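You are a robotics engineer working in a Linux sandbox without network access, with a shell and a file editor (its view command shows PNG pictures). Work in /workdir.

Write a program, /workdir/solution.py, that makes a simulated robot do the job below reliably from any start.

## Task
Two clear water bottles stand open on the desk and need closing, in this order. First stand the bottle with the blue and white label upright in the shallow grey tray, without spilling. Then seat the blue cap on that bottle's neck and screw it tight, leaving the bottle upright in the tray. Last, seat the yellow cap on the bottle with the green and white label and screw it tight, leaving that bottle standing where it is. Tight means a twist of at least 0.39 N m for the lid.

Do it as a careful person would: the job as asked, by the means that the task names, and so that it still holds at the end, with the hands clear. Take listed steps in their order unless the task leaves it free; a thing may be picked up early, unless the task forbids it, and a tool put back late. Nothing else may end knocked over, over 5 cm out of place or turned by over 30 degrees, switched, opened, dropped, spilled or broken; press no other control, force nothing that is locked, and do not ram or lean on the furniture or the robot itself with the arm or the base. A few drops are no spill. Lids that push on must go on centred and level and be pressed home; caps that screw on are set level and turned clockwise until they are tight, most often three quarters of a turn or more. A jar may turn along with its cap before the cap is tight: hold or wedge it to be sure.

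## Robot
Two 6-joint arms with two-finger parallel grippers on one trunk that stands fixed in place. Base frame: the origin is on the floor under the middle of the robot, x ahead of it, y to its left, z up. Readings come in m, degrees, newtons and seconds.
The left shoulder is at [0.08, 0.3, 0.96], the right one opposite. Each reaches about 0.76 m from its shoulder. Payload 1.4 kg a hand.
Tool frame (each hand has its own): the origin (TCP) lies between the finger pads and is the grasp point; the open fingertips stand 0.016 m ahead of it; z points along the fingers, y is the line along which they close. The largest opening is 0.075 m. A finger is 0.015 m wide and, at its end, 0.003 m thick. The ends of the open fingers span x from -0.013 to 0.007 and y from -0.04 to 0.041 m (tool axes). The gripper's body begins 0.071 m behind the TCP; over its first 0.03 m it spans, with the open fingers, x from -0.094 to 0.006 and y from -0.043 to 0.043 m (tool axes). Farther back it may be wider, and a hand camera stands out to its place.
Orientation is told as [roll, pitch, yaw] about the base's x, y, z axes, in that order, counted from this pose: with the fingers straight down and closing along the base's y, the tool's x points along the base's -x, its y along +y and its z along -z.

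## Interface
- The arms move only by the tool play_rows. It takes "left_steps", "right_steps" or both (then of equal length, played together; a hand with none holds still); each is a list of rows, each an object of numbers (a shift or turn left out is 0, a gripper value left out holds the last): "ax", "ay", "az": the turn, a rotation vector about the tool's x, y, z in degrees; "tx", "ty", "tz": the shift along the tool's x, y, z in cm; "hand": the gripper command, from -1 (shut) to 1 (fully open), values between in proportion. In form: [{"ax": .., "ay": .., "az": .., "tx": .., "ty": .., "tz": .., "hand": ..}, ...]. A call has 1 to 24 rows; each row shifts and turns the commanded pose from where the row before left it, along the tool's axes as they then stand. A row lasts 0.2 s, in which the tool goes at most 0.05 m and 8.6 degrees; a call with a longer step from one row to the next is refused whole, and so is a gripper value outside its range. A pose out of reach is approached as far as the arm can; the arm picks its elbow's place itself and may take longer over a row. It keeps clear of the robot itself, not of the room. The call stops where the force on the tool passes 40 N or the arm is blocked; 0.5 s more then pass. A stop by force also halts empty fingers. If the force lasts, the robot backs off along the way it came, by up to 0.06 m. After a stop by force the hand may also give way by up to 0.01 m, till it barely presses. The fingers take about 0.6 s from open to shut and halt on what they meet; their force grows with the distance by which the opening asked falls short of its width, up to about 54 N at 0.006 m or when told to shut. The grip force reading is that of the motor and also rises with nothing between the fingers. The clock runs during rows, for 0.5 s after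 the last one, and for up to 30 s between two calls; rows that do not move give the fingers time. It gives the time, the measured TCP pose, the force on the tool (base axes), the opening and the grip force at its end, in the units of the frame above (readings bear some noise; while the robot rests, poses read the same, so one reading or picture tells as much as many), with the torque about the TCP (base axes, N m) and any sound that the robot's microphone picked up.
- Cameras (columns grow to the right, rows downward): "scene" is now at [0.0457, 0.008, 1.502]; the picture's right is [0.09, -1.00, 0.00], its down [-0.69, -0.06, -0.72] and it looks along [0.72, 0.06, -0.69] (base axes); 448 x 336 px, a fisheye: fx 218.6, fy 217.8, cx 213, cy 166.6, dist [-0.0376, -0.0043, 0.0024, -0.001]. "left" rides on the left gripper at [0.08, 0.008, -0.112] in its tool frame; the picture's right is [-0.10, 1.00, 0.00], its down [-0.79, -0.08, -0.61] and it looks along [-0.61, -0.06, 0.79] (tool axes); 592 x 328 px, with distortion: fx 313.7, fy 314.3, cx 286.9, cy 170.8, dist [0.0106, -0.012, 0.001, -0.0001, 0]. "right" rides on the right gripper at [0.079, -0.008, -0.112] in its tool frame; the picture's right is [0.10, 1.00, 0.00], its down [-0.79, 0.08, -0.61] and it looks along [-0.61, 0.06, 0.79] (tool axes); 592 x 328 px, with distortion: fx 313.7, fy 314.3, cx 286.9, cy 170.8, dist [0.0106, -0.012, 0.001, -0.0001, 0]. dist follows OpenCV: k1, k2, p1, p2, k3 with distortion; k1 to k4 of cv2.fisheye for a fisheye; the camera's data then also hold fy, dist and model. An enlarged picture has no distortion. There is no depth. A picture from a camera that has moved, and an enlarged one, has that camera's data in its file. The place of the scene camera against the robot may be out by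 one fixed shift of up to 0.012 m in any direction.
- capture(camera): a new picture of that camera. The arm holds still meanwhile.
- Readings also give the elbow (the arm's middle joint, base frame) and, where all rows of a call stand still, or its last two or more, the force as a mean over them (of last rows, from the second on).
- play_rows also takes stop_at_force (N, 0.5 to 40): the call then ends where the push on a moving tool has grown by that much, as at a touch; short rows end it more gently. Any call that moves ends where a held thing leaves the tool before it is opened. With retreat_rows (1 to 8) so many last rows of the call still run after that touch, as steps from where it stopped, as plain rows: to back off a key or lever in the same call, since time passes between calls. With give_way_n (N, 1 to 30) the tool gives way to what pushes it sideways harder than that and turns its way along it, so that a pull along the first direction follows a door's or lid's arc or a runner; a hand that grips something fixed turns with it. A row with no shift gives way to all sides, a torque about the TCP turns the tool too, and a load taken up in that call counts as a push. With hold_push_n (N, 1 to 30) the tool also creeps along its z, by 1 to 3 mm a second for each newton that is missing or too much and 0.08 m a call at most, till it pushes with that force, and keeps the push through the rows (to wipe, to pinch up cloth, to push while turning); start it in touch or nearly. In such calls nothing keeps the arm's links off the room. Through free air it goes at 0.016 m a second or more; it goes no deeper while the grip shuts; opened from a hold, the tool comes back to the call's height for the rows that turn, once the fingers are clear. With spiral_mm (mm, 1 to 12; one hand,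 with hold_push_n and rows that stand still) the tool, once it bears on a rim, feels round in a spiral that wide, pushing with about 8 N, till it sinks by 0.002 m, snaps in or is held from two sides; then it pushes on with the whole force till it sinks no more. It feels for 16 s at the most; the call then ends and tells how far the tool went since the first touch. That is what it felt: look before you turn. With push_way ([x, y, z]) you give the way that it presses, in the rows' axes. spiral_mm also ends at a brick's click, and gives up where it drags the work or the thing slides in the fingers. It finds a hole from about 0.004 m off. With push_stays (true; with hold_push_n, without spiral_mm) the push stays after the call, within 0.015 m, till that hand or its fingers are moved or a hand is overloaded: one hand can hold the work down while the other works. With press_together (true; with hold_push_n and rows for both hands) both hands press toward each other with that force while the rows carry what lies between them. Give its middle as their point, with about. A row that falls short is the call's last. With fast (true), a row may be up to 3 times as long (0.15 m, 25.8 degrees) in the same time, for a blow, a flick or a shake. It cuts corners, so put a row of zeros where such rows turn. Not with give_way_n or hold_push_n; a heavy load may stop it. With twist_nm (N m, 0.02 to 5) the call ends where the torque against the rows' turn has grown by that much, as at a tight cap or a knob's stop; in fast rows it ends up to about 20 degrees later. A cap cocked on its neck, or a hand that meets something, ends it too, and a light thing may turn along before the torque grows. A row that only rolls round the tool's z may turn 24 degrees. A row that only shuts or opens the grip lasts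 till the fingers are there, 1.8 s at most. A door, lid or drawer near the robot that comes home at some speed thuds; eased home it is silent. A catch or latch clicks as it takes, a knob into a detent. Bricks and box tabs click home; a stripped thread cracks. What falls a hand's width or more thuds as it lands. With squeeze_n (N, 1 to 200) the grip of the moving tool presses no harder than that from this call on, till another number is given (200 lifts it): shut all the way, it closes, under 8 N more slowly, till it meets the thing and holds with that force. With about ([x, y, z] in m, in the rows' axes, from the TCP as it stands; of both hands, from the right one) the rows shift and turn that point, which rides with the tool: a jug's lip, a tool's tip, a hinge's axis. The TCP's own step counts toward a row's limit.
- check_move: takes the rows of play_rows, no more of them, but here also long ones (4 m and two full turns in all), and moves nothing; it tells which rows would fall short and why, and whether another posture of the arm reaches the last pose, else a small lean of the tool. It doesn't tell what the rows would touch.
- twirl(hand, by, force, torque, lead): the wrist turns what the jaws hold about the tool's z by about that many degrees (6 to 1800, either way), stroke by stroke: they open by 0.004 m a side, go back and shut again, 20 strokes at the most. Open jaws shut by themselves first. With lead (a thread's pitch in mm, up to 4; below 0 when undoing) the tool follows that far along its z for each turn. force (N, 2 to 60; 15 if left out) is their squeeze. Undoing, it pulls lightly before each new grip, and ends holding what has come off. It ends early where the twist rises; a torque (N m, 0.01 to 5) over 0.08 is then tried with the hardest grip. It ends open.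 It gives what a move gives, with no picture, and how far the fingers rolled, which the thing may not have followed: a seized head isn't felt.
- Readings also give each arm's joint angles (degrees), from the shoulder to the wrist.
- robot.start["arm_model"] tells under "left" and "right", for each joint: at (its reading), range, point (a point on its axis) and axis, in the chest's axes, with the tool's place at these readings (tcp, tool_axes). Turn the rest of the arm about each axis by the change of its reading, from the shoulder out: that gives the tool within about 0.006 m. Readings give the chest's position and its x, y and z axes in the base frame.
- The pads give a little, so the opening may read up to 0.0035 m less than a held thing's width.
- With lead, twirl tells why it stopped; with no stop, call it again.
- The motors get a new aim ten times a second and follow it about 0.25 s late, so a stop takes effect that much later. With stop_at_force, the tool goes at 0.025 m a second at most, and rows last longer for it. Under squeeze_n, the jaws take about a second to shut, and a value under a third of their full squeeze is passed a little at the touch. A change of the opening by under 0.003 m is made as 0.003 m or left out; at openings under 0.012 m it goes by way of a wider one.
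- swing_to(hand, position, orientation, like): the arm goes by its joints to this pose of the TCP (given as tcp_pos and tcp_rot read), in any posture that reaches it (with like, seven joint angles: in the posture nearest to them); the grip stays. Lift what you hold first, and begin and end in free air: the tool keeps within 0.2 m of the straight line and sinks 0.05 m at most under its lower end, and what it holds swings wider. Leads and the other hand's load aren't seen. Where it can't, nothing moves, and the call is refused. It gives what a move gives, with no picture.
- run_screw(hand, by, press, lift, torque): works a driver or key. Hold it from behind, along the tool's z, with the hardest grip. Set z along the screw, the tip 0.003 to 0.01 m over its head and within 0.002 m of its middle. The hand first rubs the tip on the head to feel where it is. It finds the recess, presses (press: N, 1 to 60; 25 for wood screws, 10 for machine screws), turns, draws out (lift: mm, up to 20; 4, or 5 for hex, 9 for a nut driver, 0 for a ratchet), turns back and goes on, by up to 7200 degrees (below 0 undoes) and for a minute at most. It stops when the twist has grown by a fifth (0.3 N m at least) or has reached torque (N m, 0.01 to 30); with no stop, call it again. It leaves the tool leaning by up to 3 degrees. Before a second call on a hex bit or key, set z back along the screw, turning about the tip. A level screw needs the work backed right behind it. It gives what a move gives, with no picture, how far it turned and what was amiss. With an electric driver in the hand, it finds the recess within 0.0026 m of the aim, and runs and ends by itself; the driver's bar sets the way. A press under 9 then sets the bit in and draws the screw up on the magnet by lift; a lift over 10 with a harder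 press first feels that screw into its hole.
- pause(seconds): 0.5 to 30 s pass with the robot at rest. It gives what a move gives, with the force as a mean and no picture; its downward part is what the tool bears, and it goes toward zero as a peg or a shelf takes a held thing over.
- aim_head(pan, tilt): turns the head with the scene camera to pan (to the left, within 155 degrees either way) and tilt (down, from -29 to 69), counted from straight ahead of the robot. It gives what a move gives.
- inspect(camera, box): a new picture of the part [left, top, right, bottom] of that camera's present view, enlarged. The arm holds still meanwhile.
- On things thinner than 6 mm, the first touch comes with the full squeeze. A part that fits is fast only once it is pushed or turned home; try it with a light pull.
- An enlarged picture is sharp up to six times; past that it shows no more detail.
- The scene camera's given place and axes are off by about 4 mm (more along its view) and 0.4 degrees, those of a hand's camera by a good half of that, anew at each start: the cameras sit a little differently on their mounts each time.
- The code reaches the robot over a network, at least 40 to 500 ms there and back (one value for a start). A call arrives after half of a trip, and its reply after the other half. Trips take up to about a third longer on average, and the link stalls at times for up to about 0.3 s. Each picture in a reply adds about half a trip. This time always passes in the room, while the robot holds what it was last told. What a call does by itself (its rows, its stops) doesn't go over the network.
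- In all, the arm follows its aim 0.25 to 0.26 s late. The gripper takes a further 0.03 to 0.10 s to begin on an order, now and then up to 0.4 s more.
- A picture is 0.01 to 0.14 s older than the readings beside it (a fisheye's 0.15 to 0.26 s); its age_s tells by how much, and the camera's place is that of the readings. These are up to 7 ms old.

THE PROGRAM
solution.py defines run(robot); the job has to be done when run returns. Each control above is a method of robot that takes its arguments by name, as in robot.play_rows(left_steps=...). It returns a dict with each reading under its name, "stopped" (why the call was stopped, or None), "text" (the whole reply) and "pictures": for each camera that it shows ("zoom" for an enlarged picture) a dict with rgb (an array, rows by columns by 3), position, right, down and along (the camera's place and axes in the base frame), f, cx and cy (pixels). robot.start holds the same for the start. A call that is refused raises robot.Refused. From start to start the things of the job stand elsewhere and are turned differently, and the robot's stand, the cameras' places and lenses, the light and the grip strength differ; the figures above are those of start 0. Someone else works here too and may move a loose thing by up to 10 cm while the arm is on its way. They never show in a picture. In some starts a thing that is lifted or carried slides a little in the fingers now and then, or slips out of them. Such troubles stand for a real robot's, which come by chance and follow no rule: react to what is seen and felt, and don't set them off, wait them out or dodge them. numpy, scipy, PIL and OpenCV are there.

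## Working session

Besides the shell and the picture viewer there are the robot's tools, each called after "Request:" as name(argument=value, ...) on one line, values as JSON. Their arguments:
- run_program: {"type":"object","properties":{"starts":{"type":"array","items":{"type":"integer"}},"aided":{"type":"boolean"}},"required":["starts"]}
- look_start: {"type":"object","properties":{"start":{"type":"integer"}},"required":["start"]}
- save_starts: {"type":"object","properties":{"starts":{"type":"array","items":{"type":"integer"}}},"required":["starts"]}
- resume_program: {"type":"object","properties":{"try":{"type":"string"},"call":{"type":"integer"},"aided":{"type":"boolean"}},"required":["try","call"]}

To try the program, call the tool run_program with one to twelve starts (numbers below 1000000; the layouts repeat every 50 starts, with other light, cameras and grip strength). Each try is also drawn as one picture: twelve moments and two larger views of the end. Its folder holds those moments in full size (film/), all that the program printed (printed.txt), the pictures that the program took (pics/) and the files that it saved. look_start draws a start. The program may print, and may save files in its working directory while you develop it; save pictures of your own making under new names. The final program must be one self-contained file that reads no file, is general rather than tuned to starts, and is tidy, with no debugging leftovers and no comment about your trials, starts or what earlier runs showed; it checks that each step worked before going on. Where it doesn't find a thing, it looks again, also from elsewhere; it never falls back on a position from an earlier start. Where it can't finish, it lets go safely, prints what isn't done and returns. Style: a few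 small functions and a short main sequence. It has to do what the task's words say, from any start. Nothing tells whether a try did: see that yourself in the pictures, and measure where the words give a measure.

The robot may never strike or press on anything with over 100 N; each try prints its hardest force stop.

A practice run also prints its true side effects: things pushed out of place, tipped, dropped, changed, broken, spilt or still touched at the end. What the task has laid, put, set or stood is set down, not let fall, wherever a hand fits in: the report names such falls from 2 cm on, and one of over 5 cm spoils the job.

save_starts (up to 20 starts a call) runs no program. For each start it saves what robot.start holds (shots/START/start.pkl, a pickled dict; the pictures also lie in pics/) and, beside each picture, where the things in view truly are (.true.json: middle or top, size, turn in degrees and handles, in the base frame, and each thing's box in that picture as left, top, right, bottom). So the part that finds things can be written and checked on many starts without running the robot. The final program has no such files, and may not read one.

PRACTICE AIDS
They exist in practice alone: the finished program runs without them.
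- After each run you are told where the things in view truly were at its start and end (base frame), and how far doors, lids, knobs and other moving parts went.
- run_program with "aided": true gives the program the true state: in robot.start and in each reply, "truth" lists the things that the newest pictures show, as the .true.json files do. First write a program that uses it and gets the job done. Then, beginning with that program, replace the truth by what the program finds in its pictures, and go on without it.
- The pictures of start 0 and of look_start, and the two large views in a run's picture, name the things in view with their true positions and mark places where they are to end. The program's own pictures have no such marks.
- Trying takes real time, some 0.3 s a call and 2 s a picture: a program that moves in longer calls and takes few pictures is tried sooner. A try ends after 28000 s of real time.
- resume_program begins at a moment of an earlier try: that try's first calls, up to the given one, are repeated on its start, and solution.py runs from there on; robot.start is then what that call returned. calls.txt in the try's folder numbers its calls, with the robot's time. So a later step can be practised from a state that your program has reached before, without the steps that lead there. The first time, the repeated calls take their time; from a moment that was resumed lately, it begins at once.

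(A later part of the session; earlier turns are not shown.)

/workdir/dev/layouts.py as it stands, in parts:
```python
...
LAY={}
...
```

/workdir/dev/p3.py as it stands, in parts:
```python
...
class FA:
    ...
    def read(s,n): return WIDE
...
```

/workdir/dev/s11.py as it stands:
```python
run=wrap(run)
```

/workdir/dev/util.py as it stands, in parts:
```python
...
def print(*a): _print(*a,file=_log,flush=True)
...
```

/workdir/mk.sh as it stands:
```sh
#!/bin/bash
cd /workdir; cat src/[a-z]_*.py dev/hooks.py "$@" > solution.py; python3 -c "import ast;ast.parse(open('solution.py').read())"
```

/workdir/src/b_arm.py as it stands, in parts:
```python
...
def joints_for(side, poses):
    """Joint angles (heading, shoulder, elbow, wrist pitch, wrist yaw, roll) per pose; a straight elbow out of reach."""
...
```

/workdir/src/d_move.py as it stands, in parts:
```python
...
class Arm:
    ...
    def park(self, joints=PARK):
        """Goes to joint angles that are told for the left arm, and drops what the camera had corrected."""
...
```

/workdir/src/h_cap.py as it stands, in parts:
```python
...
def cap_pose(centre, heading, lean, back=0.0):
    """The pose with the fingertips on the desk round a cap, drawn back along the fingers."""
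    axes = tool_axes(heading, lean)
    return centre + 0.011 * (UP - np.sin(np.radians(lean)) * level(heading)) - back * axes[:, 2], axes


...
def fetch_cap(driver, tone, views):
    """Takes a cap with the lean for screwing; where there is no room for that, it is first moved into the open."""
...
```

```bash
cd /workdir && cat src/h_cap.py src/i_close.py src/j_main.py; cat dev/p5.py dev/layouts.py dev/pick.py
```

```text
# ---------------------------------------------------------------- handling a cap

LEAN = 35  # of the hand that screws
ABOVE = 0.06


def cap_pose(centre, heading, lean, back=0.0):
    """The pose with the fingertips on the desk round a cap, drawn back along the fingers."""
    axes = tool_axes(heading, lean)
    return centre + 0.011 * (UP - np.sin(np.radians(lean)) * level(heading)) - back * axes[:, 2], axes


def plan_pick(arm, centre, leans):
    """Merit, heading and lean of the roomiest way to take a cap."""
    obstacles, ahead = arm.rig.obstacles(arm.side), bearing(arm.side, centre)
    return max((merit(arm.side, [cap_pose(centre, ahead + off, lean, back) for back in (0, ABOVE / 2, ABOVE)],
                      NARROW, obstacles) - 1e-4 * abs(off), ahead + off, lean)
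               for lean in leans for off in range(-120, 121, 5))


def holds_cap(arm):
    return abs(arm.read('gripper_width') - 2 * CAP_R) < 0.003


def check_cap_held(arm, tone):
    if not holds_cap(arm):
        raise Trouble(f'the {tone} cap is not in the {arm.side} hand')


def grip_cap(arm, tone, centre, heading, lean):
    """Closes the fingers on a cap, guided by the hand's camera; gives its middle in the tool frame."""
    grasp = cap_pose(centre, heading, lean)
    arm.grip(NARROW)
    arm.travel(arm.joints_at([cap_pose(centre, heading, lean, ABOVE)])[0])
    arm.align('cap', tone, centre, 0.035, 0.035, 0.7)
    arm.reach(cap_pose(centre, heading, lean, 0.025), 0.002)
    arm.align('cap', tone, centre, 0.01, 0.01, 0.7)
    arm.reach(shifted(grasp, 0.007 * UP))
    arm.go(shifted(grasp, -0.003 * UP), 0.003)
    log('  touch', mm(arm.aim[0] - arm.pose[0]))
    held = arm.in_hand(arm.see('cap', tone, centre, 0.008, 0.008)[0])
    if np.linalg.norm(held - (centre - grasp[0]) @ grasp[1]) > 0.009:
        raise Trouble(f'the {arm.side} hand missed the {tone} cap')
    arm.grip(0, squeeze_n=200)
    check_cap_held(arm, tone)
    return held


def take_cap(arm, tone, centre, plan):
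    """Picks a cap off the desk; gives its middle in the tool frame."""
    score, heading, lean = plan
    log('pick plan', arm.side, round(score, 4), round(heading - bearing(arm.side, centre)), lean)
    if score < 0:
        raise Trouble(f'there is no room to take the {tone} cap')
    held = grip_cap(arm, tone, centre, heading, lean)
    arm.cap_from = centre, lean
    arm.go(cap_pose(centre, heading, lean, ABOVE), 0.008)
    check_cap_held(arm, tone)
    return held


def put_cap(arm, centre, lean):
    """Lays the cap that was taken with this lean down on the desk."""
    _, heading, _ = plan_pick(arm, centre, [lean])
    above = cap_pose(centre, heading, lean, ABOVE)
    arm.travel(arm.joints_at([above])[0])
    arm.reach(cap_pose(centre, heading, lean, 0.02), 0.002)
    arm.go(shifted(cap_pose(centre, heading, lean), -0.008 * UP), 0.003)
    log('  put', mm(arm.aim[0] - arm.pose[0]))
    arm.grip(NARROW + 0.01)
    arm.cap_from = None
    arm.go(above)


def free_spots(rig):
    """Places for a cap on the strip of desk between the two bottles."""
    first, second = rig.feet.values()
    spots = [first + t * (second - first) + [ahead, 0, CAP_H / 2] for t in np.linspace(0.2, 0.8, 7) for ahead in (0, 0.05)]
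    return [spot for spot in spots if min(np.linalg.norm(spot - first), np.linalg.norm(spot - second)) > 0.09]


def fetch_cap(driver, tone, views):
    """Takes a cap with the lean for screwing; where there is no room for that, it is first moved into the open."""
    rig = driver.rig
    centre = search(rig, views, f'{tone} cap', partial(find_cap, tone))
    direct = plan_pick(driver, centre, [LEAN])
    if direct[0] < 0.012:
        plan, side = max((plan_pick(arm, centre, range(-30, 61, 10)), arm.side) for arm in rig.arms.values())
        if plan[0] > direct[0] + 0.005:
            arm, lean = rig.arms[side], plan[2]
            spot = max(free_spots(rig), default=centre,
                       key=lambda spot: plan_pick(arm, spot, [lean])[0] + plan_pick(driver, spot, [LEAN])[0])
            take_cap(arm, tone, centre, plan)
            put_cap(arm, spot, lean)
            arm.park()
            return take_cap(driver, tone, spot, plan_pick(driver, spot, [LEAN]))
    return take_cap(driver, tone, centre, direct)


# ---------------------------------------------------------------- closing a bottle

STROKE, TWIST = 50, 0.6  # degrees, N m
ON_RIM, SEATED = 0.019, 0.012  # height of the cap's middle over the ring's
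USUAL_HOLD = np.array([0.001, 0.0, 0.013])


def over_neck(ring, held, heading, rise):
    axes = tool_axes(heading, LEAN)
    return ring + rise * UP - axes @ held, axes


def plan_closing(driver, label):
    """The heading at which the driving hand begins its strokes, and the other hand's heading and hold."""
    rig, holder = driver.rig, OTHER[driver.side]
    foot, plans = rig.feet[label], []
    holds = sorted(((score, heading, hold) for hold in HOLDS
                    for score, heading in hold_options(holder, foot, hold, rig.obstacles(holder, but=label))))
    for score, heading, hold in holds[-30:]:
        holding = arm_balls(holder, joints_for(holder, [hold_pose(foot, heading, hold)]), WIDE)[0]
        for off in range(-50, 51, 10):
            start = bearing(driver.side, foot) + off + STROKE / 2
            poses = [over_neck(foot + RING_Z * UP, USUAL_HOLD, start - part * STROKE, rise)
                     for part in (0, 0.5, 1) for rise in (0, 0.05)]
            turning = merit(driver.side, poses, NARROW, np.vstack(rig.bottles(label) + [holding])) - 1e-4 * abs(off)
            plans.append((min(score, turning) + 0.2 * (score + turning), start, heading, hold))
    log('close plan', round(max(plans)[0], 4), round(max(plans)[1] - bearing(driver.side, foot) - STROKE / 2), round(max(plans)[2] - bearing(holder, foot)), max(plans)[3])
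    if max(plans)[0] < -0.005:
        raise Trouble(f'there is no room to close the {label} bottle')
    return max(plans)[1:]


def cap_in_hand(arm, tone, held):
    """The middle of the held cap in the tool frame, as the camera shows it now."""
    check_cap_held(arm, tone)
    return arm.in_hand(arm.see('cap', tone, arm.point(held), 0, 0.01, 10)[0])


def line_up(arm, tone, ring, held, heading):
    """Brings the cap over the neck, guided by the hand's camera."""
    aside = shifted(over_neck(ring, held, heading, 0.05), 0.05 * level(heading + 90) - 0.03 * level(heading))
    arm.travel(arm.joints_at([aside])[0])
    for doubt, rise in ((0.035, 0.04), (0.012, 0.028)):
        check_cap_held(arm, tone)
        arm.align('ring', tone, ring, doubt, doubt, 0.2)
        arm.reach(over_neck(ring, held, heading, rise), 0.002)


def ring_from_cap(arm, tone, held):
    """The way from the held cap to the ring just under it: downwards and sideways, which the camera tells well."""
    place = arm.point(held)
    view = arm.rig.look(arm.side, place - 0.008 * UP, 0.034)
    cap, up, quality = fit(view, partial(cap_shape, tone), place, view.box(place, 0, 0.005), 10, FINE)
    box = view.facing(cap[None], UP)[0] * [[0], [0.007], [0.009]]
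    ring, _, edges = fit(view, partial(ring_shape, tone), cap - 0.016 * UP, box, 3, FINE)
    log(f'  gap [{LAST["spy"].n}]', mm(ring - cap), 'cap', mm(cap - place), np.degrees(up[:2]).round(1), quality.round(2), edges.round(2), 'miss', mm(arm.aim[0] - arm.pose[0]))
    if min(quality.mean(), edges.mean()) < 0.2:
        raise Trouble(f'the {tone} cap is not over the neck')
    return ring - cap


def seat(arm, tone, ring, held, heading):
    """Lowers the cap onto the neck; where it lands on the rim, it is slid along the line of sight until it drops."""
    for first in (-0.001, -0.008, -0.004):
        held = cap_in_hand(arm, tone, held)
        arm.align('ring', tone, ring, 0.008, 0.008, 0.2)
        aim = ring + first * level(heading)
        arm.reach(over_neck(aim, held, heading, ON_RIM + 0.004)); peek(arm.rig, 'lined', ring, [arm], heading)
        for _ in range(7):
            arm.go(over_neck(aim, held, heading, SEATED - 0.001), 0.002)
            way = ring_from_cap(arm, tone, held); peek(arm.rig, 'sweep', ring, [], heading)
            if -way[2] < SEATED + 0.002:
                return held
            off = arm.point(held) + way - aim
            aim = aim + off + (0.002 - off @ level(heading)) * level(heading)
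        arm.reach(over_neck(ring, held, heading, 0.028), 0.002)
    raise Trouble(f'the {tone} cap does not go onto the neck')


def stroke(arm, centre, home):
    """Turns the cap clockwise about its middle, which ends over `home`; gives the angle and whether it came tight."""
    pose, before = arm.aim, arm.pose[1]
    drift = (home - centre) * [1, 1, 0] - 0.002 * UP
    way = [shifted(swung(pose, centre, -t * STROKE), t * drift) for t in np.linspace(0, 1, 14)[1:]]
    tight = arm.play(arm.joints_at(way), twist_nm=TWIST)
    return -np.degrees(turn_of(arm.pose[1] @ before.T)[2]), tight


def regrip(arm, tone, centre, heading, angle):
    """Lets go of the cap, swings back by an angle and takes it again; gives its middle."""
    arm.grip(NARROW + 0.006)
    grasp = cap_pose(centre - 0.003 * UP, heading, LEAN)
    arm.play(arm.joints_at([swung(grasp, centre, -t * angle) for t in np.linspace(1, 0, 8)]))
    centre, _ = arm.see('cap', tone, centre, 0.012, 0.01)
    arm.reach(cap_pose(centre - 0.003 * UP, heading, LEAN), 0.0015)
    arm.grip(0)
    check_cap_held(arm, tone)
    return centre


def screw_tight(arm, tone, held, heading):
    """Turns the seated cap stroke by stroke until the twist stops two strokes running."""
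    arm.go(shifted(arm.pose, -0.004 * UP), 0.002); peek(arm.rig, 'seated', arm.pose[0], arm.rig.arms.values(), heading)
    centre = home = arm.point(held)
    was_tight = False
    for _ in range(14):
        angle, tight = stroke(arm, centre, home)
        log('  stroke', round(angle), tight, arm.read('gripper_width')); peek(arm.rig, 'turned', home, arm.rig.arms.values(), heading)
        if tight and was_tight and holds_cap(arm):
            return ring_from_cap(arm, tone, arm.in_hand(centre))
        was_tight = tight
        centre = regrip(arm, tone, centre, heading, angle)
    raise Trouble(f'the {tone} cap does not come tight')


def close_bottle(label, rig):
    """Seats a bottle's cap, unless it sits there already, and screws it tight while the other hand holds the bottle."""
    tone, views = CAP_OF[label], survey(rig)
    leftmost = max(rig.feet, key=lambda name: rig.feet[name][1])
    driver = rig.arms['left' if label == leftmost else 'right']
    ring = rig.feet[label] + (RING_Z + (TRAY_FLOOR if label == 'blue' else 0)) * UP
    held = None if label in rig.capped else fetch_cap(driver, tone, views)
    start, heading, hold = plan_closing(driver, label)
    grip_bottle(rig.arms[OTHER[driver.side]], label, heading, hold)
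    if held is None:
        rig.capped.remove(label)
        held = grip_cap(driver, tone, ring + SEATED * UP, start, LEAN)
    else:
        line_up(driver, tone, ring, held, start)
        held = seat(driver, tone, ring, held, start)
    rig.capped.add(label)
    driver.cap_from = None
    screw_tight(driver, tone, held, start)
    return True


# ---------------------------------------------------------------- the job

def clear_hand(arm):
    """Lays down or lets go of what the hand holds, and parks the arm."""
    if arm.cap_from is not None and holds_cap(arm):
        put_cap(arm, *arm.cap_from)
    elif at_bottle(arm):
        release_bottle(arm)
    elif np.abs(arm.target[1:4] - PARK[1:4]).max() > 1:
        arm.grip(NARROW + 0.006)
        arm.shift(-0.04 * arm.aim[1][:, 2])
    arm.cap_from = None
    arm.park()


def attempt(rig, step, tries=5):
    """Does a step until it reports success, with the hands cleared after each go."""
    for _ in range(tries):
        done = False
        try:
            done = step(rig)
        except (Trouble, rig.robot.Refused) as trouble:
            print('trying again:', trouble); log('TROUBLE', trouble)
        for arm in sorted(rig.arms.values(), key=at_bottle):
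            clear_hand(arm)
        if done:
            return True
    return False


def run(robot):
    steps = [('stand the blue bottle in the tray', stand_in_tray),
             ('close the blue bottle', partial(close_bottle, 'blue')),
             ('close the green bottle', partial(close_bottle, 'green'))]
    rig = Rig(robot)
    rig.unfold()
    while steps and attempt(rig, steps[0][1]):
        steps.pop(0)
    print('not done: ' + '; '.join(name for name, _ in steps) if steps else 'all done'); peek(rig, 'end', rig.feet['green'] + RING_Z * UP)
__name__='x'
exec(open('/workdir/dev/p3.py').read())
for J in LOOKOUTS:
    p,ax=poses_of('left',J)[0]; print(p,p+ax@[.08,0,-.112],ax@[-.61,0,.79],ax@[0,1,0])
for s,L in LAY.items():
    print(f'\n{s:2d}',end=''); t0=time.time()
    for label,side,cap in (('blue','right','bcap'),('green','left','ycap')):
        g=rigfor(L); g.feet['blue']=np.r_[L['tray'],DESK]; a=g.arms[side]; c=np.r_[L[cap],DESK+.006]
        m,h,l=plan_pick(a,c,[LEAN]); print('  pick',round(m,3),end='')
        if m<.012:
            plan,sd=max((plan_pick(x,c,range(-30,61,10)),x.side) for x in g.arms.values()); x=g.arms[sd]
            c=max(free_spots(g),key=lambda spot: plan_pick(x,spot,[plan[2]])[0]+plan_pick(a,spot,[LEAN])[0])
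            m,h,l=plan_pick(a,c,[LEAN]); print(' FETCH',sd,np.round(plan,3),'spot',c[:2].round(2),round(plan_pick(x,c,[plan[2]])[0],3),round(m,3),end='')
        a.joints=joints_for(side,[cap_pose(c,h,l,.06)])[0]
        try: plan_closing(a,label)
        except Trouble as e: print(' NO ROOM',end='')
import json
LAY={}
for s in range(30):
    b=[];tray=None
    for c in ['scene','left','right']:
        for t in json.load(open(f'/workdir/shots/{s}/pics/000_{c}.true.json'))['things']:
            if t['name']=='water bottle' and t['centre'][:2] not in b: b.append(t['centre'][:2])
            if t['name']=='grey battery tray' and 'top' in t: tray=t['top'][:2]
    b.sort(key=lambda p:p[1])
    LAY[s]=dict(blue=b[0],green=b[1],tray=tray,bcap=[tray[0]+.1,tray[1]-.08],ycap=[tray[0]+.1,tray[1]+.39])
# usage: pick.py run:idx,idx ... -> m.png
exec(open('/workdir/dev/v0.py').read())
ims=[]; W=400
for a in sys.argv[1:]:
    if a.isdigit(): W=int(a); continue
    r,ns=a.split(':'); L=load(glob.glob('/workdir/runs/'+r)[0])
    for n in ns.split(','):
        e=[e for e in L if e['n']==int(n)][0]; im=e['pic']['rgb'][:,:,::-1]; im=cv2.resize(im,None,fx=W/im.shape[1],fy=W/im.shape[1],interpolation=cv2.INTER_AREA)
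        cv2.putText(im,f'{r[-7:]}:{n}',(3,14),0,.45,(0,255,255),1); ims.append(im)
sheet(ims,min(len(ims),1600//W))
```

```bash
cd /workdir && cat dev/p3.py; python3 -c "
exec(open('dev/layouts.py').read())
import numpy as np
for s,L in LAY.items():
    print(s,{k:np.round(v,3).tolist() for k,v in L.items()}, 'ycap-green',np.round(np.array(L['ycap'])-L['green'],3))
"
```

```text
exec(open('/workdir/dev/v0.py').read()); exec(open('/workdir/dev/layouts.py').read())
def log(*a): print('   ',*a,end='')
def mm(v): return np.round(1000*np.asarray(v,float)).astype(int)
class FA:
    def __init__(s,rig,side): s.rig,s.side=rig,side; s.joints=PARK*([1]*6 if side=='left' else [-1,1,1,1,-1,-1])
    def read(s,n): return WIDE
def rigfor(L):
    g=Rig.__new__(Rig); g.arms={s:FA(g,s) for s in BASE}; g.feet={l:np.r_[L[l],DESK] for l in CAP_OF}; return g
if __name__=='__main__':
  for s,L in LAY.items():
    print(f'\n{s:2d}',end=''); t0=time.time()
    g=rigfor(L)
    try: plan_carry(g,np.r_[L['tray'],DESK])
    except Trouble as e: print(e,end='')
    g.feet['blue']=np.r_[L['tray'],DESK]
    for label,side,cap in (('blue','right','bcap'),('green','left','ycap')):
        g=rigfor(L); g.feet['blue']=np.r_[L['tray'],DESK]; a=g.arms[side]; c=np.r_[L[cap],DESK+.006]
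        m,h,l=plan_pick(a,c,[LEAN]); a.joints=joints_for(side,[cap_pose(c,h,l,.06)])[0]; print('  pick',round(m,3),end='')
        try: plan_closing(a,label,np.array([.001,0,.013]))
        except Trouble as e: print(' NO ROOM',end='')
0 {'blue': [0.607, 0.088], 'green': [0.53, 0.276], 'tray': [0.53, -0.16], 'bcap': [0.63, -0.24], 'ycap': [0.63, 0.23]} ycap-green [ 0.1   -0.046]
1 {'blue': [0.494, -0.066], 'green': [0.398, 0.071], 'tray': [0.43, -0.16], 'bcap': [0.53, -0.24], 'ycap': [0.53, 0.23]} ycap-green [0.132 0.159]
2 {'blue': [0.576, -0.053], 'green': [0.523, 0.037], 'tray': [0.48, -0.21], 'bcap': [0.58, -0.29], 'ycap': [0.58, 0.18]} ycap-green [0.057 0.143]
3 {'blue': [0.575, 0.022], 'green': [0.453, 0.296], 'tray': [0.48, -0.16], 'bcap': [0.58, -0.24], 'ycap': [0.58, 0.23]} ycap-green [ 0.127 -0.066]
4 {'blue': [0.633, 0.148], 'green': [0.505, 0.327], 'tray': [0.48, -0.11], 'bcap': [0.58, -0.19], 'ycap': [0.58, 0.28]} ycap-green [ 0.075 -0.047]
5 {'blue': [0.519, 0.035], 'green': [0.422, 0.062], 'tray': [0.43, -0.16], 'bcap': [0.53, -0.24], 'ycap': [0.53, 0.23]} ycap-green [0.108 0.168]
6 {'blue': [0.442, -0.001], 'green': [0.393, 0.115], 'tray': [0.38, -0.21], 'bcap': [0.48, -0.29], 'ycap': [0.48, 0.18]} ycap-green [0.087 0.065]
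7 {'blue': [0.505, 0.068], 'green': [0.457, 0.325], 'tray': [0.43, -0.11], 'bcap': [0.53, -0.19], 'ycap': [0.53, 0.28]} ycap-green [ 0.073 -0.045]
8 {'blue': [0.535, -0.001], 'green': [0.428, 0.276], 'tray': [0.43, -0.11], 'bcap': [0.53, -0.19], 'ycap': [0.53, 0.28]} ycap-green [0.102 0.004]
9 {'blue': [0.552, 0.018], 'green': [0.414, 0.086], 'tray': [0.38, -0.16], 'bcap': [0.48, -0.24], 'ycap': [0.48, 0.23]} ycap-green [0.066 0.144]
10 {'blue': [0.528, 0.018], 'green': [0.409, 0.076], 'tray': [0.43, -0.11], 'bcap': [0.53, -0.19], 'ycap': [0.53, 0.28]} ycap-green [0.121 0.204]
11 {'blue': [0.481, -0.023], 'green': [0.433, 0.071], 'tray': [0.43, -0.11], 'bcap': [0.53, -0.19], 'ycap': [0.53, 0.28]} ycap-green [0.097 0.209]
12 {'blue': [0.53, 0.104], 'green': [0.41, 0.178], 'tray': [0.43, -0.16], 'bcap': [0.53, -0.24], 'ycap': [0.53, 0.23]} ycap-green [0.12  0.052]
13 {'blue': [0.512, -0.049], 'green': [0.355, 0.204], 'tray': [0.38, -0.21], 'bcap': [0.48, -0.29], 'ycap': [0.48, 0.18]} ycap-green [ 0.125 -0.024]
14 {'blue': [0.459, 0.002], 'green': [0.377, 0.14], 'tray': [0.43, -0.11], 'bcap': [0.53, -0.19], 'ycap': [0.53, 0.28]} ycap-green [0.153 0.14 ]
15 {'blue': [0.553, 0.033], 'green': [0.481, 0.178], 'tray': [0.48, -0.11], 'bcap': [0.58, -0.19], 'ycap': [0.58, 0.28]} ycap-green [0.099 0.102]
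16 {'blue': [0.469, 0.127], 'green': [0.401, 0.251], 'tray': [0.38, -0.16], 'bcap': [0.48, -0.24], 'ycap': [0.48, 0.23]} ycap-green [ 0.079 -0.021]
17 {'blue': [0.54, 0.011], 'green': [0.512, 0.148], 'tray': [0.43, -0.16], 'bcap': [0.53, -0.24], 'ycap': [0.53, 0.23]} ycap-green [0.018 0.082]
18 {'blue': [0.593, 0.069], 'green': [0.409, 0.14], 'tray': [0.43, -0.16], 'bcap': [0.53, -0.24], 'ycap': [0.53, 0.23]} ycap-green [0.121 0.09 ]
19 {'blue': [0.551, -0.043], 'green': [0.517, 0.146], 'tray': [0.43, -0.16], 'bcap': [0.53, -0.24], 'ycap': [0.53, 0.23]} ycap-green [0.013 0.084]
20 {'blue': [0.606, -0.034], 'green': [0.5, 0.018], 'tray': [0.48, -0.21], 'bcap': [0.58, -0.29], 'ycap': [0.58, 0.18]} ycap-green [0.08  0.162]
21 {'blue': [0.58, 0.105], 'green': [0.44, 0.163], 'tray': [0.48, -0.16], 'bcap': [0.58, -0.24], 'ycap': [0.58, 0.23]} ycap-green [0.14  0.067]
22 {'blue': [0.593, 0.037], 'green': [0.457, 0.13], 'tray': [0.48, -0.16], 'bcap': [0.58, -0.24], 'ycap': [0.58, 0.23]} ycap-green [0.123 0.1  ]
23 {'blue': [0.477, 0.015], 'green': [0.449, 0.147], 'tray': [0.38, -0.11], 'bcap': [0.48, -0.19], 'ycap': [0.48, 0.28]} ycap-green [0.031 0.133]
24 {'blue': [0.565, 0.019], 'green': [0.401, 0.19], 'tray': [0.43, -0.16], 'bcap': [0.53, -0.24], 'ycap': [0.53, 0.23]} ycap-green [0.129 0.04 ]
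25 {'blue': [0.532, -0.059], 'green': [0.498, 0.084], 'tray': [0.43, -0.16], 'bcap': [0.53, -0.24], 'ycap': [0.53, 0.23]} ycap-green [0.032 0.146]
26 {'blue': [0.539, 0.113], 'green': [0.387, 0.245], 'tray': [0.43, -0.11], 'bcap': [0.53, -0.19], 'ycap': [0.53, 0.28]} ycap-green [0.143 0.035]
27 {'blue': [0.512, -0.049], 'green': [0.482, 0.082], 'tray': [0.43, -0.16], 'bcap': [0.53, -0.24], 'ycap': [0.53, 0.23]} ycap-green [0.048 0.148]
28 {'blue': [0.585, 0.027], 'green': [0.469, 0.058], 'tray': [0.48, -0.11], 'bcap': [0.58, -0.19], 'ycap': [0.58, 0.28]} ycap-green [0.111 0.222]
29 {'blue': [0.555, 0.016], 'green': [0.465, 0.113], 'tray': [0.38, -0.16], 'bcap': [0.48, -0.24], 'ycap': [0.48, 0.23]} ycap-green [0.015 0.117]
```

View /workdir/start0/pics/000_scene.png

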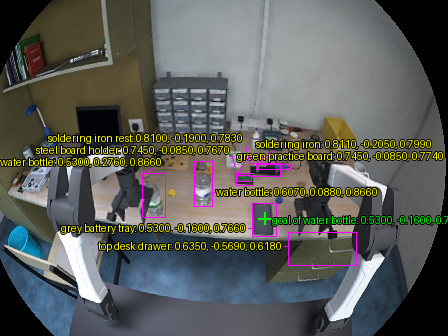

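```bash
cd /workdir && python3 - <<'E'
import re
p='src/i_close.py'; s=open(p).read()
s=s.replace("""    held = None if label in rig.capped else fetch_cap(driver, tone, views)
""","""    held = None if label in rig.capped else fetch_cap(driver, tone, views)
    driver.park()
""")
open(p,'w').write(s)
p='dev/p5.py'; s=open(p).read()
s=s.replace("        a.joints=joints_for(side,[cap_pose(c,h,l,.06)])[0]\n","")
s=s.replace("for s,L in LAY.items():\n","for s,L in LAY.items():\n    if len(sys.argv)>1 and str(s) not in sys.argv[1:]: continue\n")
open(p,'w').write(s)
E
./mk.sh dev/s11.py; head -30 dev/v0.py; python3 dev/p5.py 0 3 4 7 8 16 26
```

```text
import pickle,glob,sys,time
from functools import partial
from scipy.optimize import minimize
sys.path.insert(0,'/workdir/dev')
for f in sorted(glob.glob('/workdir/src/[a-z]_*.py')): exec(open(f).read())
np.set_printoptions(precision=4,suppress=True,linewidth=200)
def load(r): return pickle.load(open(r+'/log.pkl','rb'))
def tagged(L,t): return [e for e in L if e['tag']==t]
def truefoot(e,k): return np.r_[sorted([t['centre'][:2] for t in e['truth'] if t['name']=='water bottle'],key=lambda p:p[1])[k],DESK]
def near(e,name,p): return min([t for t in e['truth'] if t['name']==name and 'centre' in t],key=lambda t:np.linalg.norm(np.array(t['centre'])-p))
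def readpose(r,h): return np.array(r[h+'_tcp_pos']),Rotation.from_euler('xyz',r[h+'_tcp_rot'],degrees=True).as_matrix()@FINGERS_DOWN
def draw(pic,items,sc=1):
    view=View(pic); im=cv2.resize(pic['rgb'][:,:,::-1],None,fx=sc,fy=sc,interpolation=cv2.INTER_CUBIC)
    for shape,p,up in items:
        s=unit(np.cross(up,view.position-p)); F=np.array([np.cross(s,up),s,up])
        for _,a,b in shape:
            for q in view.pixels(p+(a+b)/2@F): cv2.circle(im,tuple(np.round((q+.5)*sc-.5).astype(int).tolist()),1,(0,0,255),-1)
    return im
def crop(im,c,w,h):
    im=cv2.copyMakeBorder(im,h,h,w,w,0); x,y=np.clip(np.round(c).astype(int),0,[im.shape[1]-2*w,im.shape[0]-2*h]); return im[y+h//2:y+h//2+h,x+w//2:x+w//2+w]
def sheet(ims,cols,out='m.png'):
    h=max(i.shape[0] for i in ims);w=max(i.shape[1] for i in ims)
    W=np.zeros((h*((len(ims)+cols-1)//cols),w*cols,3),np.uint8)
    for k,i in enumerate(ims): W[h*(k//cols):h*(k//cols)+i.shape[0],w*(k%cols):w*(k%cols)+i.shape[1]]=i
    cv2.imwrite('/workdir/'+out,W)
[0.304  0.2505 1.0539] [0.2039 0.2893 1.14  ] [ 0.7514 -0.2694 -0.5992] [-0.0059  0.9093 -0.4162]
[0.338  0.2181 1.0441] [0.2373 0.233  1.1367] [ 0.751  -0.1246 -0.6456] [0.3675 0.8944 0.2549]

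 0  pick 0.025    close plan 0.0427 0 0 (90, 0.13)  pick -0.004 FETCH left [-0.001 47.999 40.   ] spot [0.53 0.01] 0.04 0.04    close plan 0.0425 0 5 (90, 0.13)
 3  pick 0.025    close plan 0.0404 0 0 (85, 0.12)  pick 0.034    close plan 0.0426 0 5 (90, 0.13)
 4  pick 0.026    close plan 0.0401 0 -15 (85, 0.12)  pick -0.015 FETCH left [   0.012 -112.203  -30.   ] spot [0.49 0.06] 0.03 0.04    close plan 0.0346 -10 0 (90, 0.13)
 7  pick 0.032    close plan 0.033 0 0 (80, 0.11)  pick -0.018 FETCH left [  0.015 -97.437 -30.   ] spot [0.44 0.06] 0.031 0.04    close plan 0.0426 0 5 (90, 0.13)
 8  pick 0.032    close plan 0.033 0 0 (80, 0.11)  pick -0.004 FETCH left [ 0.019 52.563  0.   ] spot [0.43 0.08] 0.04 0.04    close plan 0.0427 0 0 (90, 0.13)
16  pick 0.031    close plan 0.033 0 5 (80, 0.11)  pick -0.024 FETCH left [  0.013  45.538 -10.   ] spot [0.39 0.09] 0.038 0.04    close plan 0.0404 0 0 (85, 0.12)
26  pick 0.032    close plan 0.0386 10 25 (85, 0.12)  pick 0.035    close plan 0.0403 0 0 (85, 0.12)
```

Request:
run_program(starts=[1,15], aided=true)

```text
start 1: the program ran to its end; ended at 413 s after 260 calls; force stops 0; side effects: none; picture: runs/023_start1/film.png
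truly, at the start (base frame, m): water bottle middle [0.494, -0.066, 0.866], turned 19.0 degrees; grey battery tray top [0.43, -0.16, 0.763], turned 0.0 degrees; water bottle middle [0.398, 0.071, 0.866], turned 153.0 degrees; lid middle [0.53, -0.24, 0.766], turned -90.0 degrees; grey battery tray middle [0.43, -0.16, 0.766], turned 0.0 degrees; lid middle [0.53, 0.23, 0.766], turned -90.0 degrees; soldering iron middle [0.711, -0.205, 0.799], turned -90.0 degrees; green practice board middle [0.645, -0.085, 0.774], turned -90.0 degrees; steel board holder middle [0.645, -0.085, 0.767], turned -90.0 degrees; soldering iron rest middle [0.71, -0.19, 0.783], turned -90.0 degrees; transistor bag middle [0.657, 0.5, 0.765]; test button middle [0.676, 0.088, 0.78], slid to -0.0 (shut 0.0, open 0.002); yellow battery tester middle [0.695, 0.105, 0.774], turned -94.0 degrees; experiment board middle [0.75, 0.31, 0.78], turned -87.0 degrees; top desk drawer middle [0.535, -0.569, 0.618], slid to 0.0 (shut 0.0, open 0.36); kitchen scale tare button middle [0.674, -0.575, 0.779], slid to -0.0 (shut 0.0, open 0.002)
truly, at the end (base frame, m): water bottle middle [0.436, -0.158, 0.87], turned 28.0 degrees; grey battery tray top [0.431, -0.159, 0.763], turned 0.0 degrees; water bottle middle [0.398, 0.071, 0.866], turned 153.0 degrees; grey battery tray middle [0.431, -0.159, 0.766], turned 0.0 degrees; lid middle [0.53, 0.23, 0.766], turned -90.0 degrees; lid middle [0.567, -0.57, 0.776], turned 102.0 degrees
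truly, parts that move: test button slides from 0 (shut) to 2 (open) mm: -0 at the start, -0 to -0 on the way, -0 at the end; top desk drawer slides from 0 (shut) to 360 (open) mm: 0 at the start, 0 to 0 on the way, 0 at the end; kitchen scale tare button slides from 0 (shut) to 2 (open) mm: -0 at the start, -0 to -0 on the way, -0 at the end; second bay contact spring slides from 0 (shut) to 2 (open) mm: -0 at the start, -0 to -0 on the way, -0 at the end; first bay contact spring slides from 0 (shut) to 2 (open) mm: -0 at the start, -0 to -0 on the way, -0 at the end; yellow propeller turns from 0 (shut) to 360 (open) degrees: -0 at the start, -0 to -0 on the way, -0 at the end; tester contact spring slides from 0 (shut) to 2 (open) mm: -0 at the start, -0 to -0 on the way, -0 at the end; yellow bell button slides from 0 (shut) to 2 (open) mm: -0 at the start, -0 to -0 on the way, -0 at the end
trying again: the blue cap is not in the right hand
trying again: the blue label is not where it was
trying again: the blue label is not where it was
trying again: the blue label is not where it was
trying again: the blue label is not where it was
not done: close the blue bottle; close the green bottle

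start 15: the program ran to its end; ended at 465 s after 351 calls; force stops 0; side effects: water bottle/cap on the floor; water bottle/cap was dropped, not set down; picture: runs/023_start15/film.png
truly, at the start (base frame, m): water bottle middle [0.553, 0.033, 0.866], turned -1.0 degrees; grey battery tray top [0.48, -0.11, 0.763], turned 0.0 degrees; water bottle middle [0.481, 0.178, 0.866], turned 164.0 degrees; lid middle [0.58, 0.28, 0.766], turned -90.0 degrees; grey battery tray middle [0.48, -0.11, 0.766], turned 0.0 degrees; lid middle [0.58, -0.19, 0.766], turned -90.0 degrees; test button middle [0.726, 0.138, 0.78], slid to -0.0 (shut 0.0, open 0.002); soldering iron middle [0.761, -0.155, 0.799], turned -90.0 degrees; top desk drawer middle [0.585, -0.519, 0.618], slid to 0.0 (shut 0.0, open 0.36); yellow battery tester middle [0.745, 0.155, 0.774], turned -94.0 degrees; empty white reel middle [0.635, -0.595, 0.772], turned -70.0 degrees; soldering iron rest middle [0.76, -0.14, 0.783], turned -90.0 degrees; green practice board middle [0.695, -0.035, 0.774], turned -90.0 degrees; steel board holder middle [0.695, -0.035, 0.767], turned -90.0 degrees; experiment board middle [0.8, 0.36, 0.78], turned -87.0 degrees
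truly, at the end (base frame, m): water bottle middle [0.491, -0.11, 0.87], turned 28.0 degrees; grey battery tray top [0.482, -0.11, 0.763], turned 0.0 degrees; water bottle middle [0.481, 0.178, 0.866], turned 164.0 degrees; lid middle [0.58, 0.28, 0.766], turned -90.0 degrees; grey battery tray middle [0.482, -0.11, 0.766], turned 0.0 degrees
truly, parts that move: test button slides from 0 (shut) to 2 (open) mm: -0 at the start, -0 to -0 on the way, -0 at the end; top desk drawer slides from 0 (shut) to 360 (open) mm: 0 at the start, 0 to 0 on the way, 0 at the end; yellow bell button slides from 0 (shut) to 2 (open) mm: -0 at the start, -0 to -0 on the way, -0 at the end; servo dial turns from 0 (shut) to 180 (open) degrees: 0 at the start, 0 to 0 on the way, 0 at the end; spray head slides from 0 (shut) to 5 (open) mm: -0 at the start, -0 to -0 on the way, -0 at the end; second bay contact spring slides from 0 (shut) to 2 (open) mm: -0 at the start, -0 to -0 on the way, -0 at the end; first bay contact spring slides from 0 (shut) to 2 (open) mm: -0 at the start, -0 to -0 on the way, -0 at the end; yellow propeller turns from 0 (shut) to 360 (open) degrees: -0 at the start, -0 to -0 on the way, -0 at the end
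trying again: the blue cap is not in the right hand
trying again: the blue cap is not in the right hand
trying again: the blue cap is not in the right hand
trying again: the blue cap is not in the right hand
trying again: the blue cap is not to be seen
not done: close the blue bottle; close the green bottle
```

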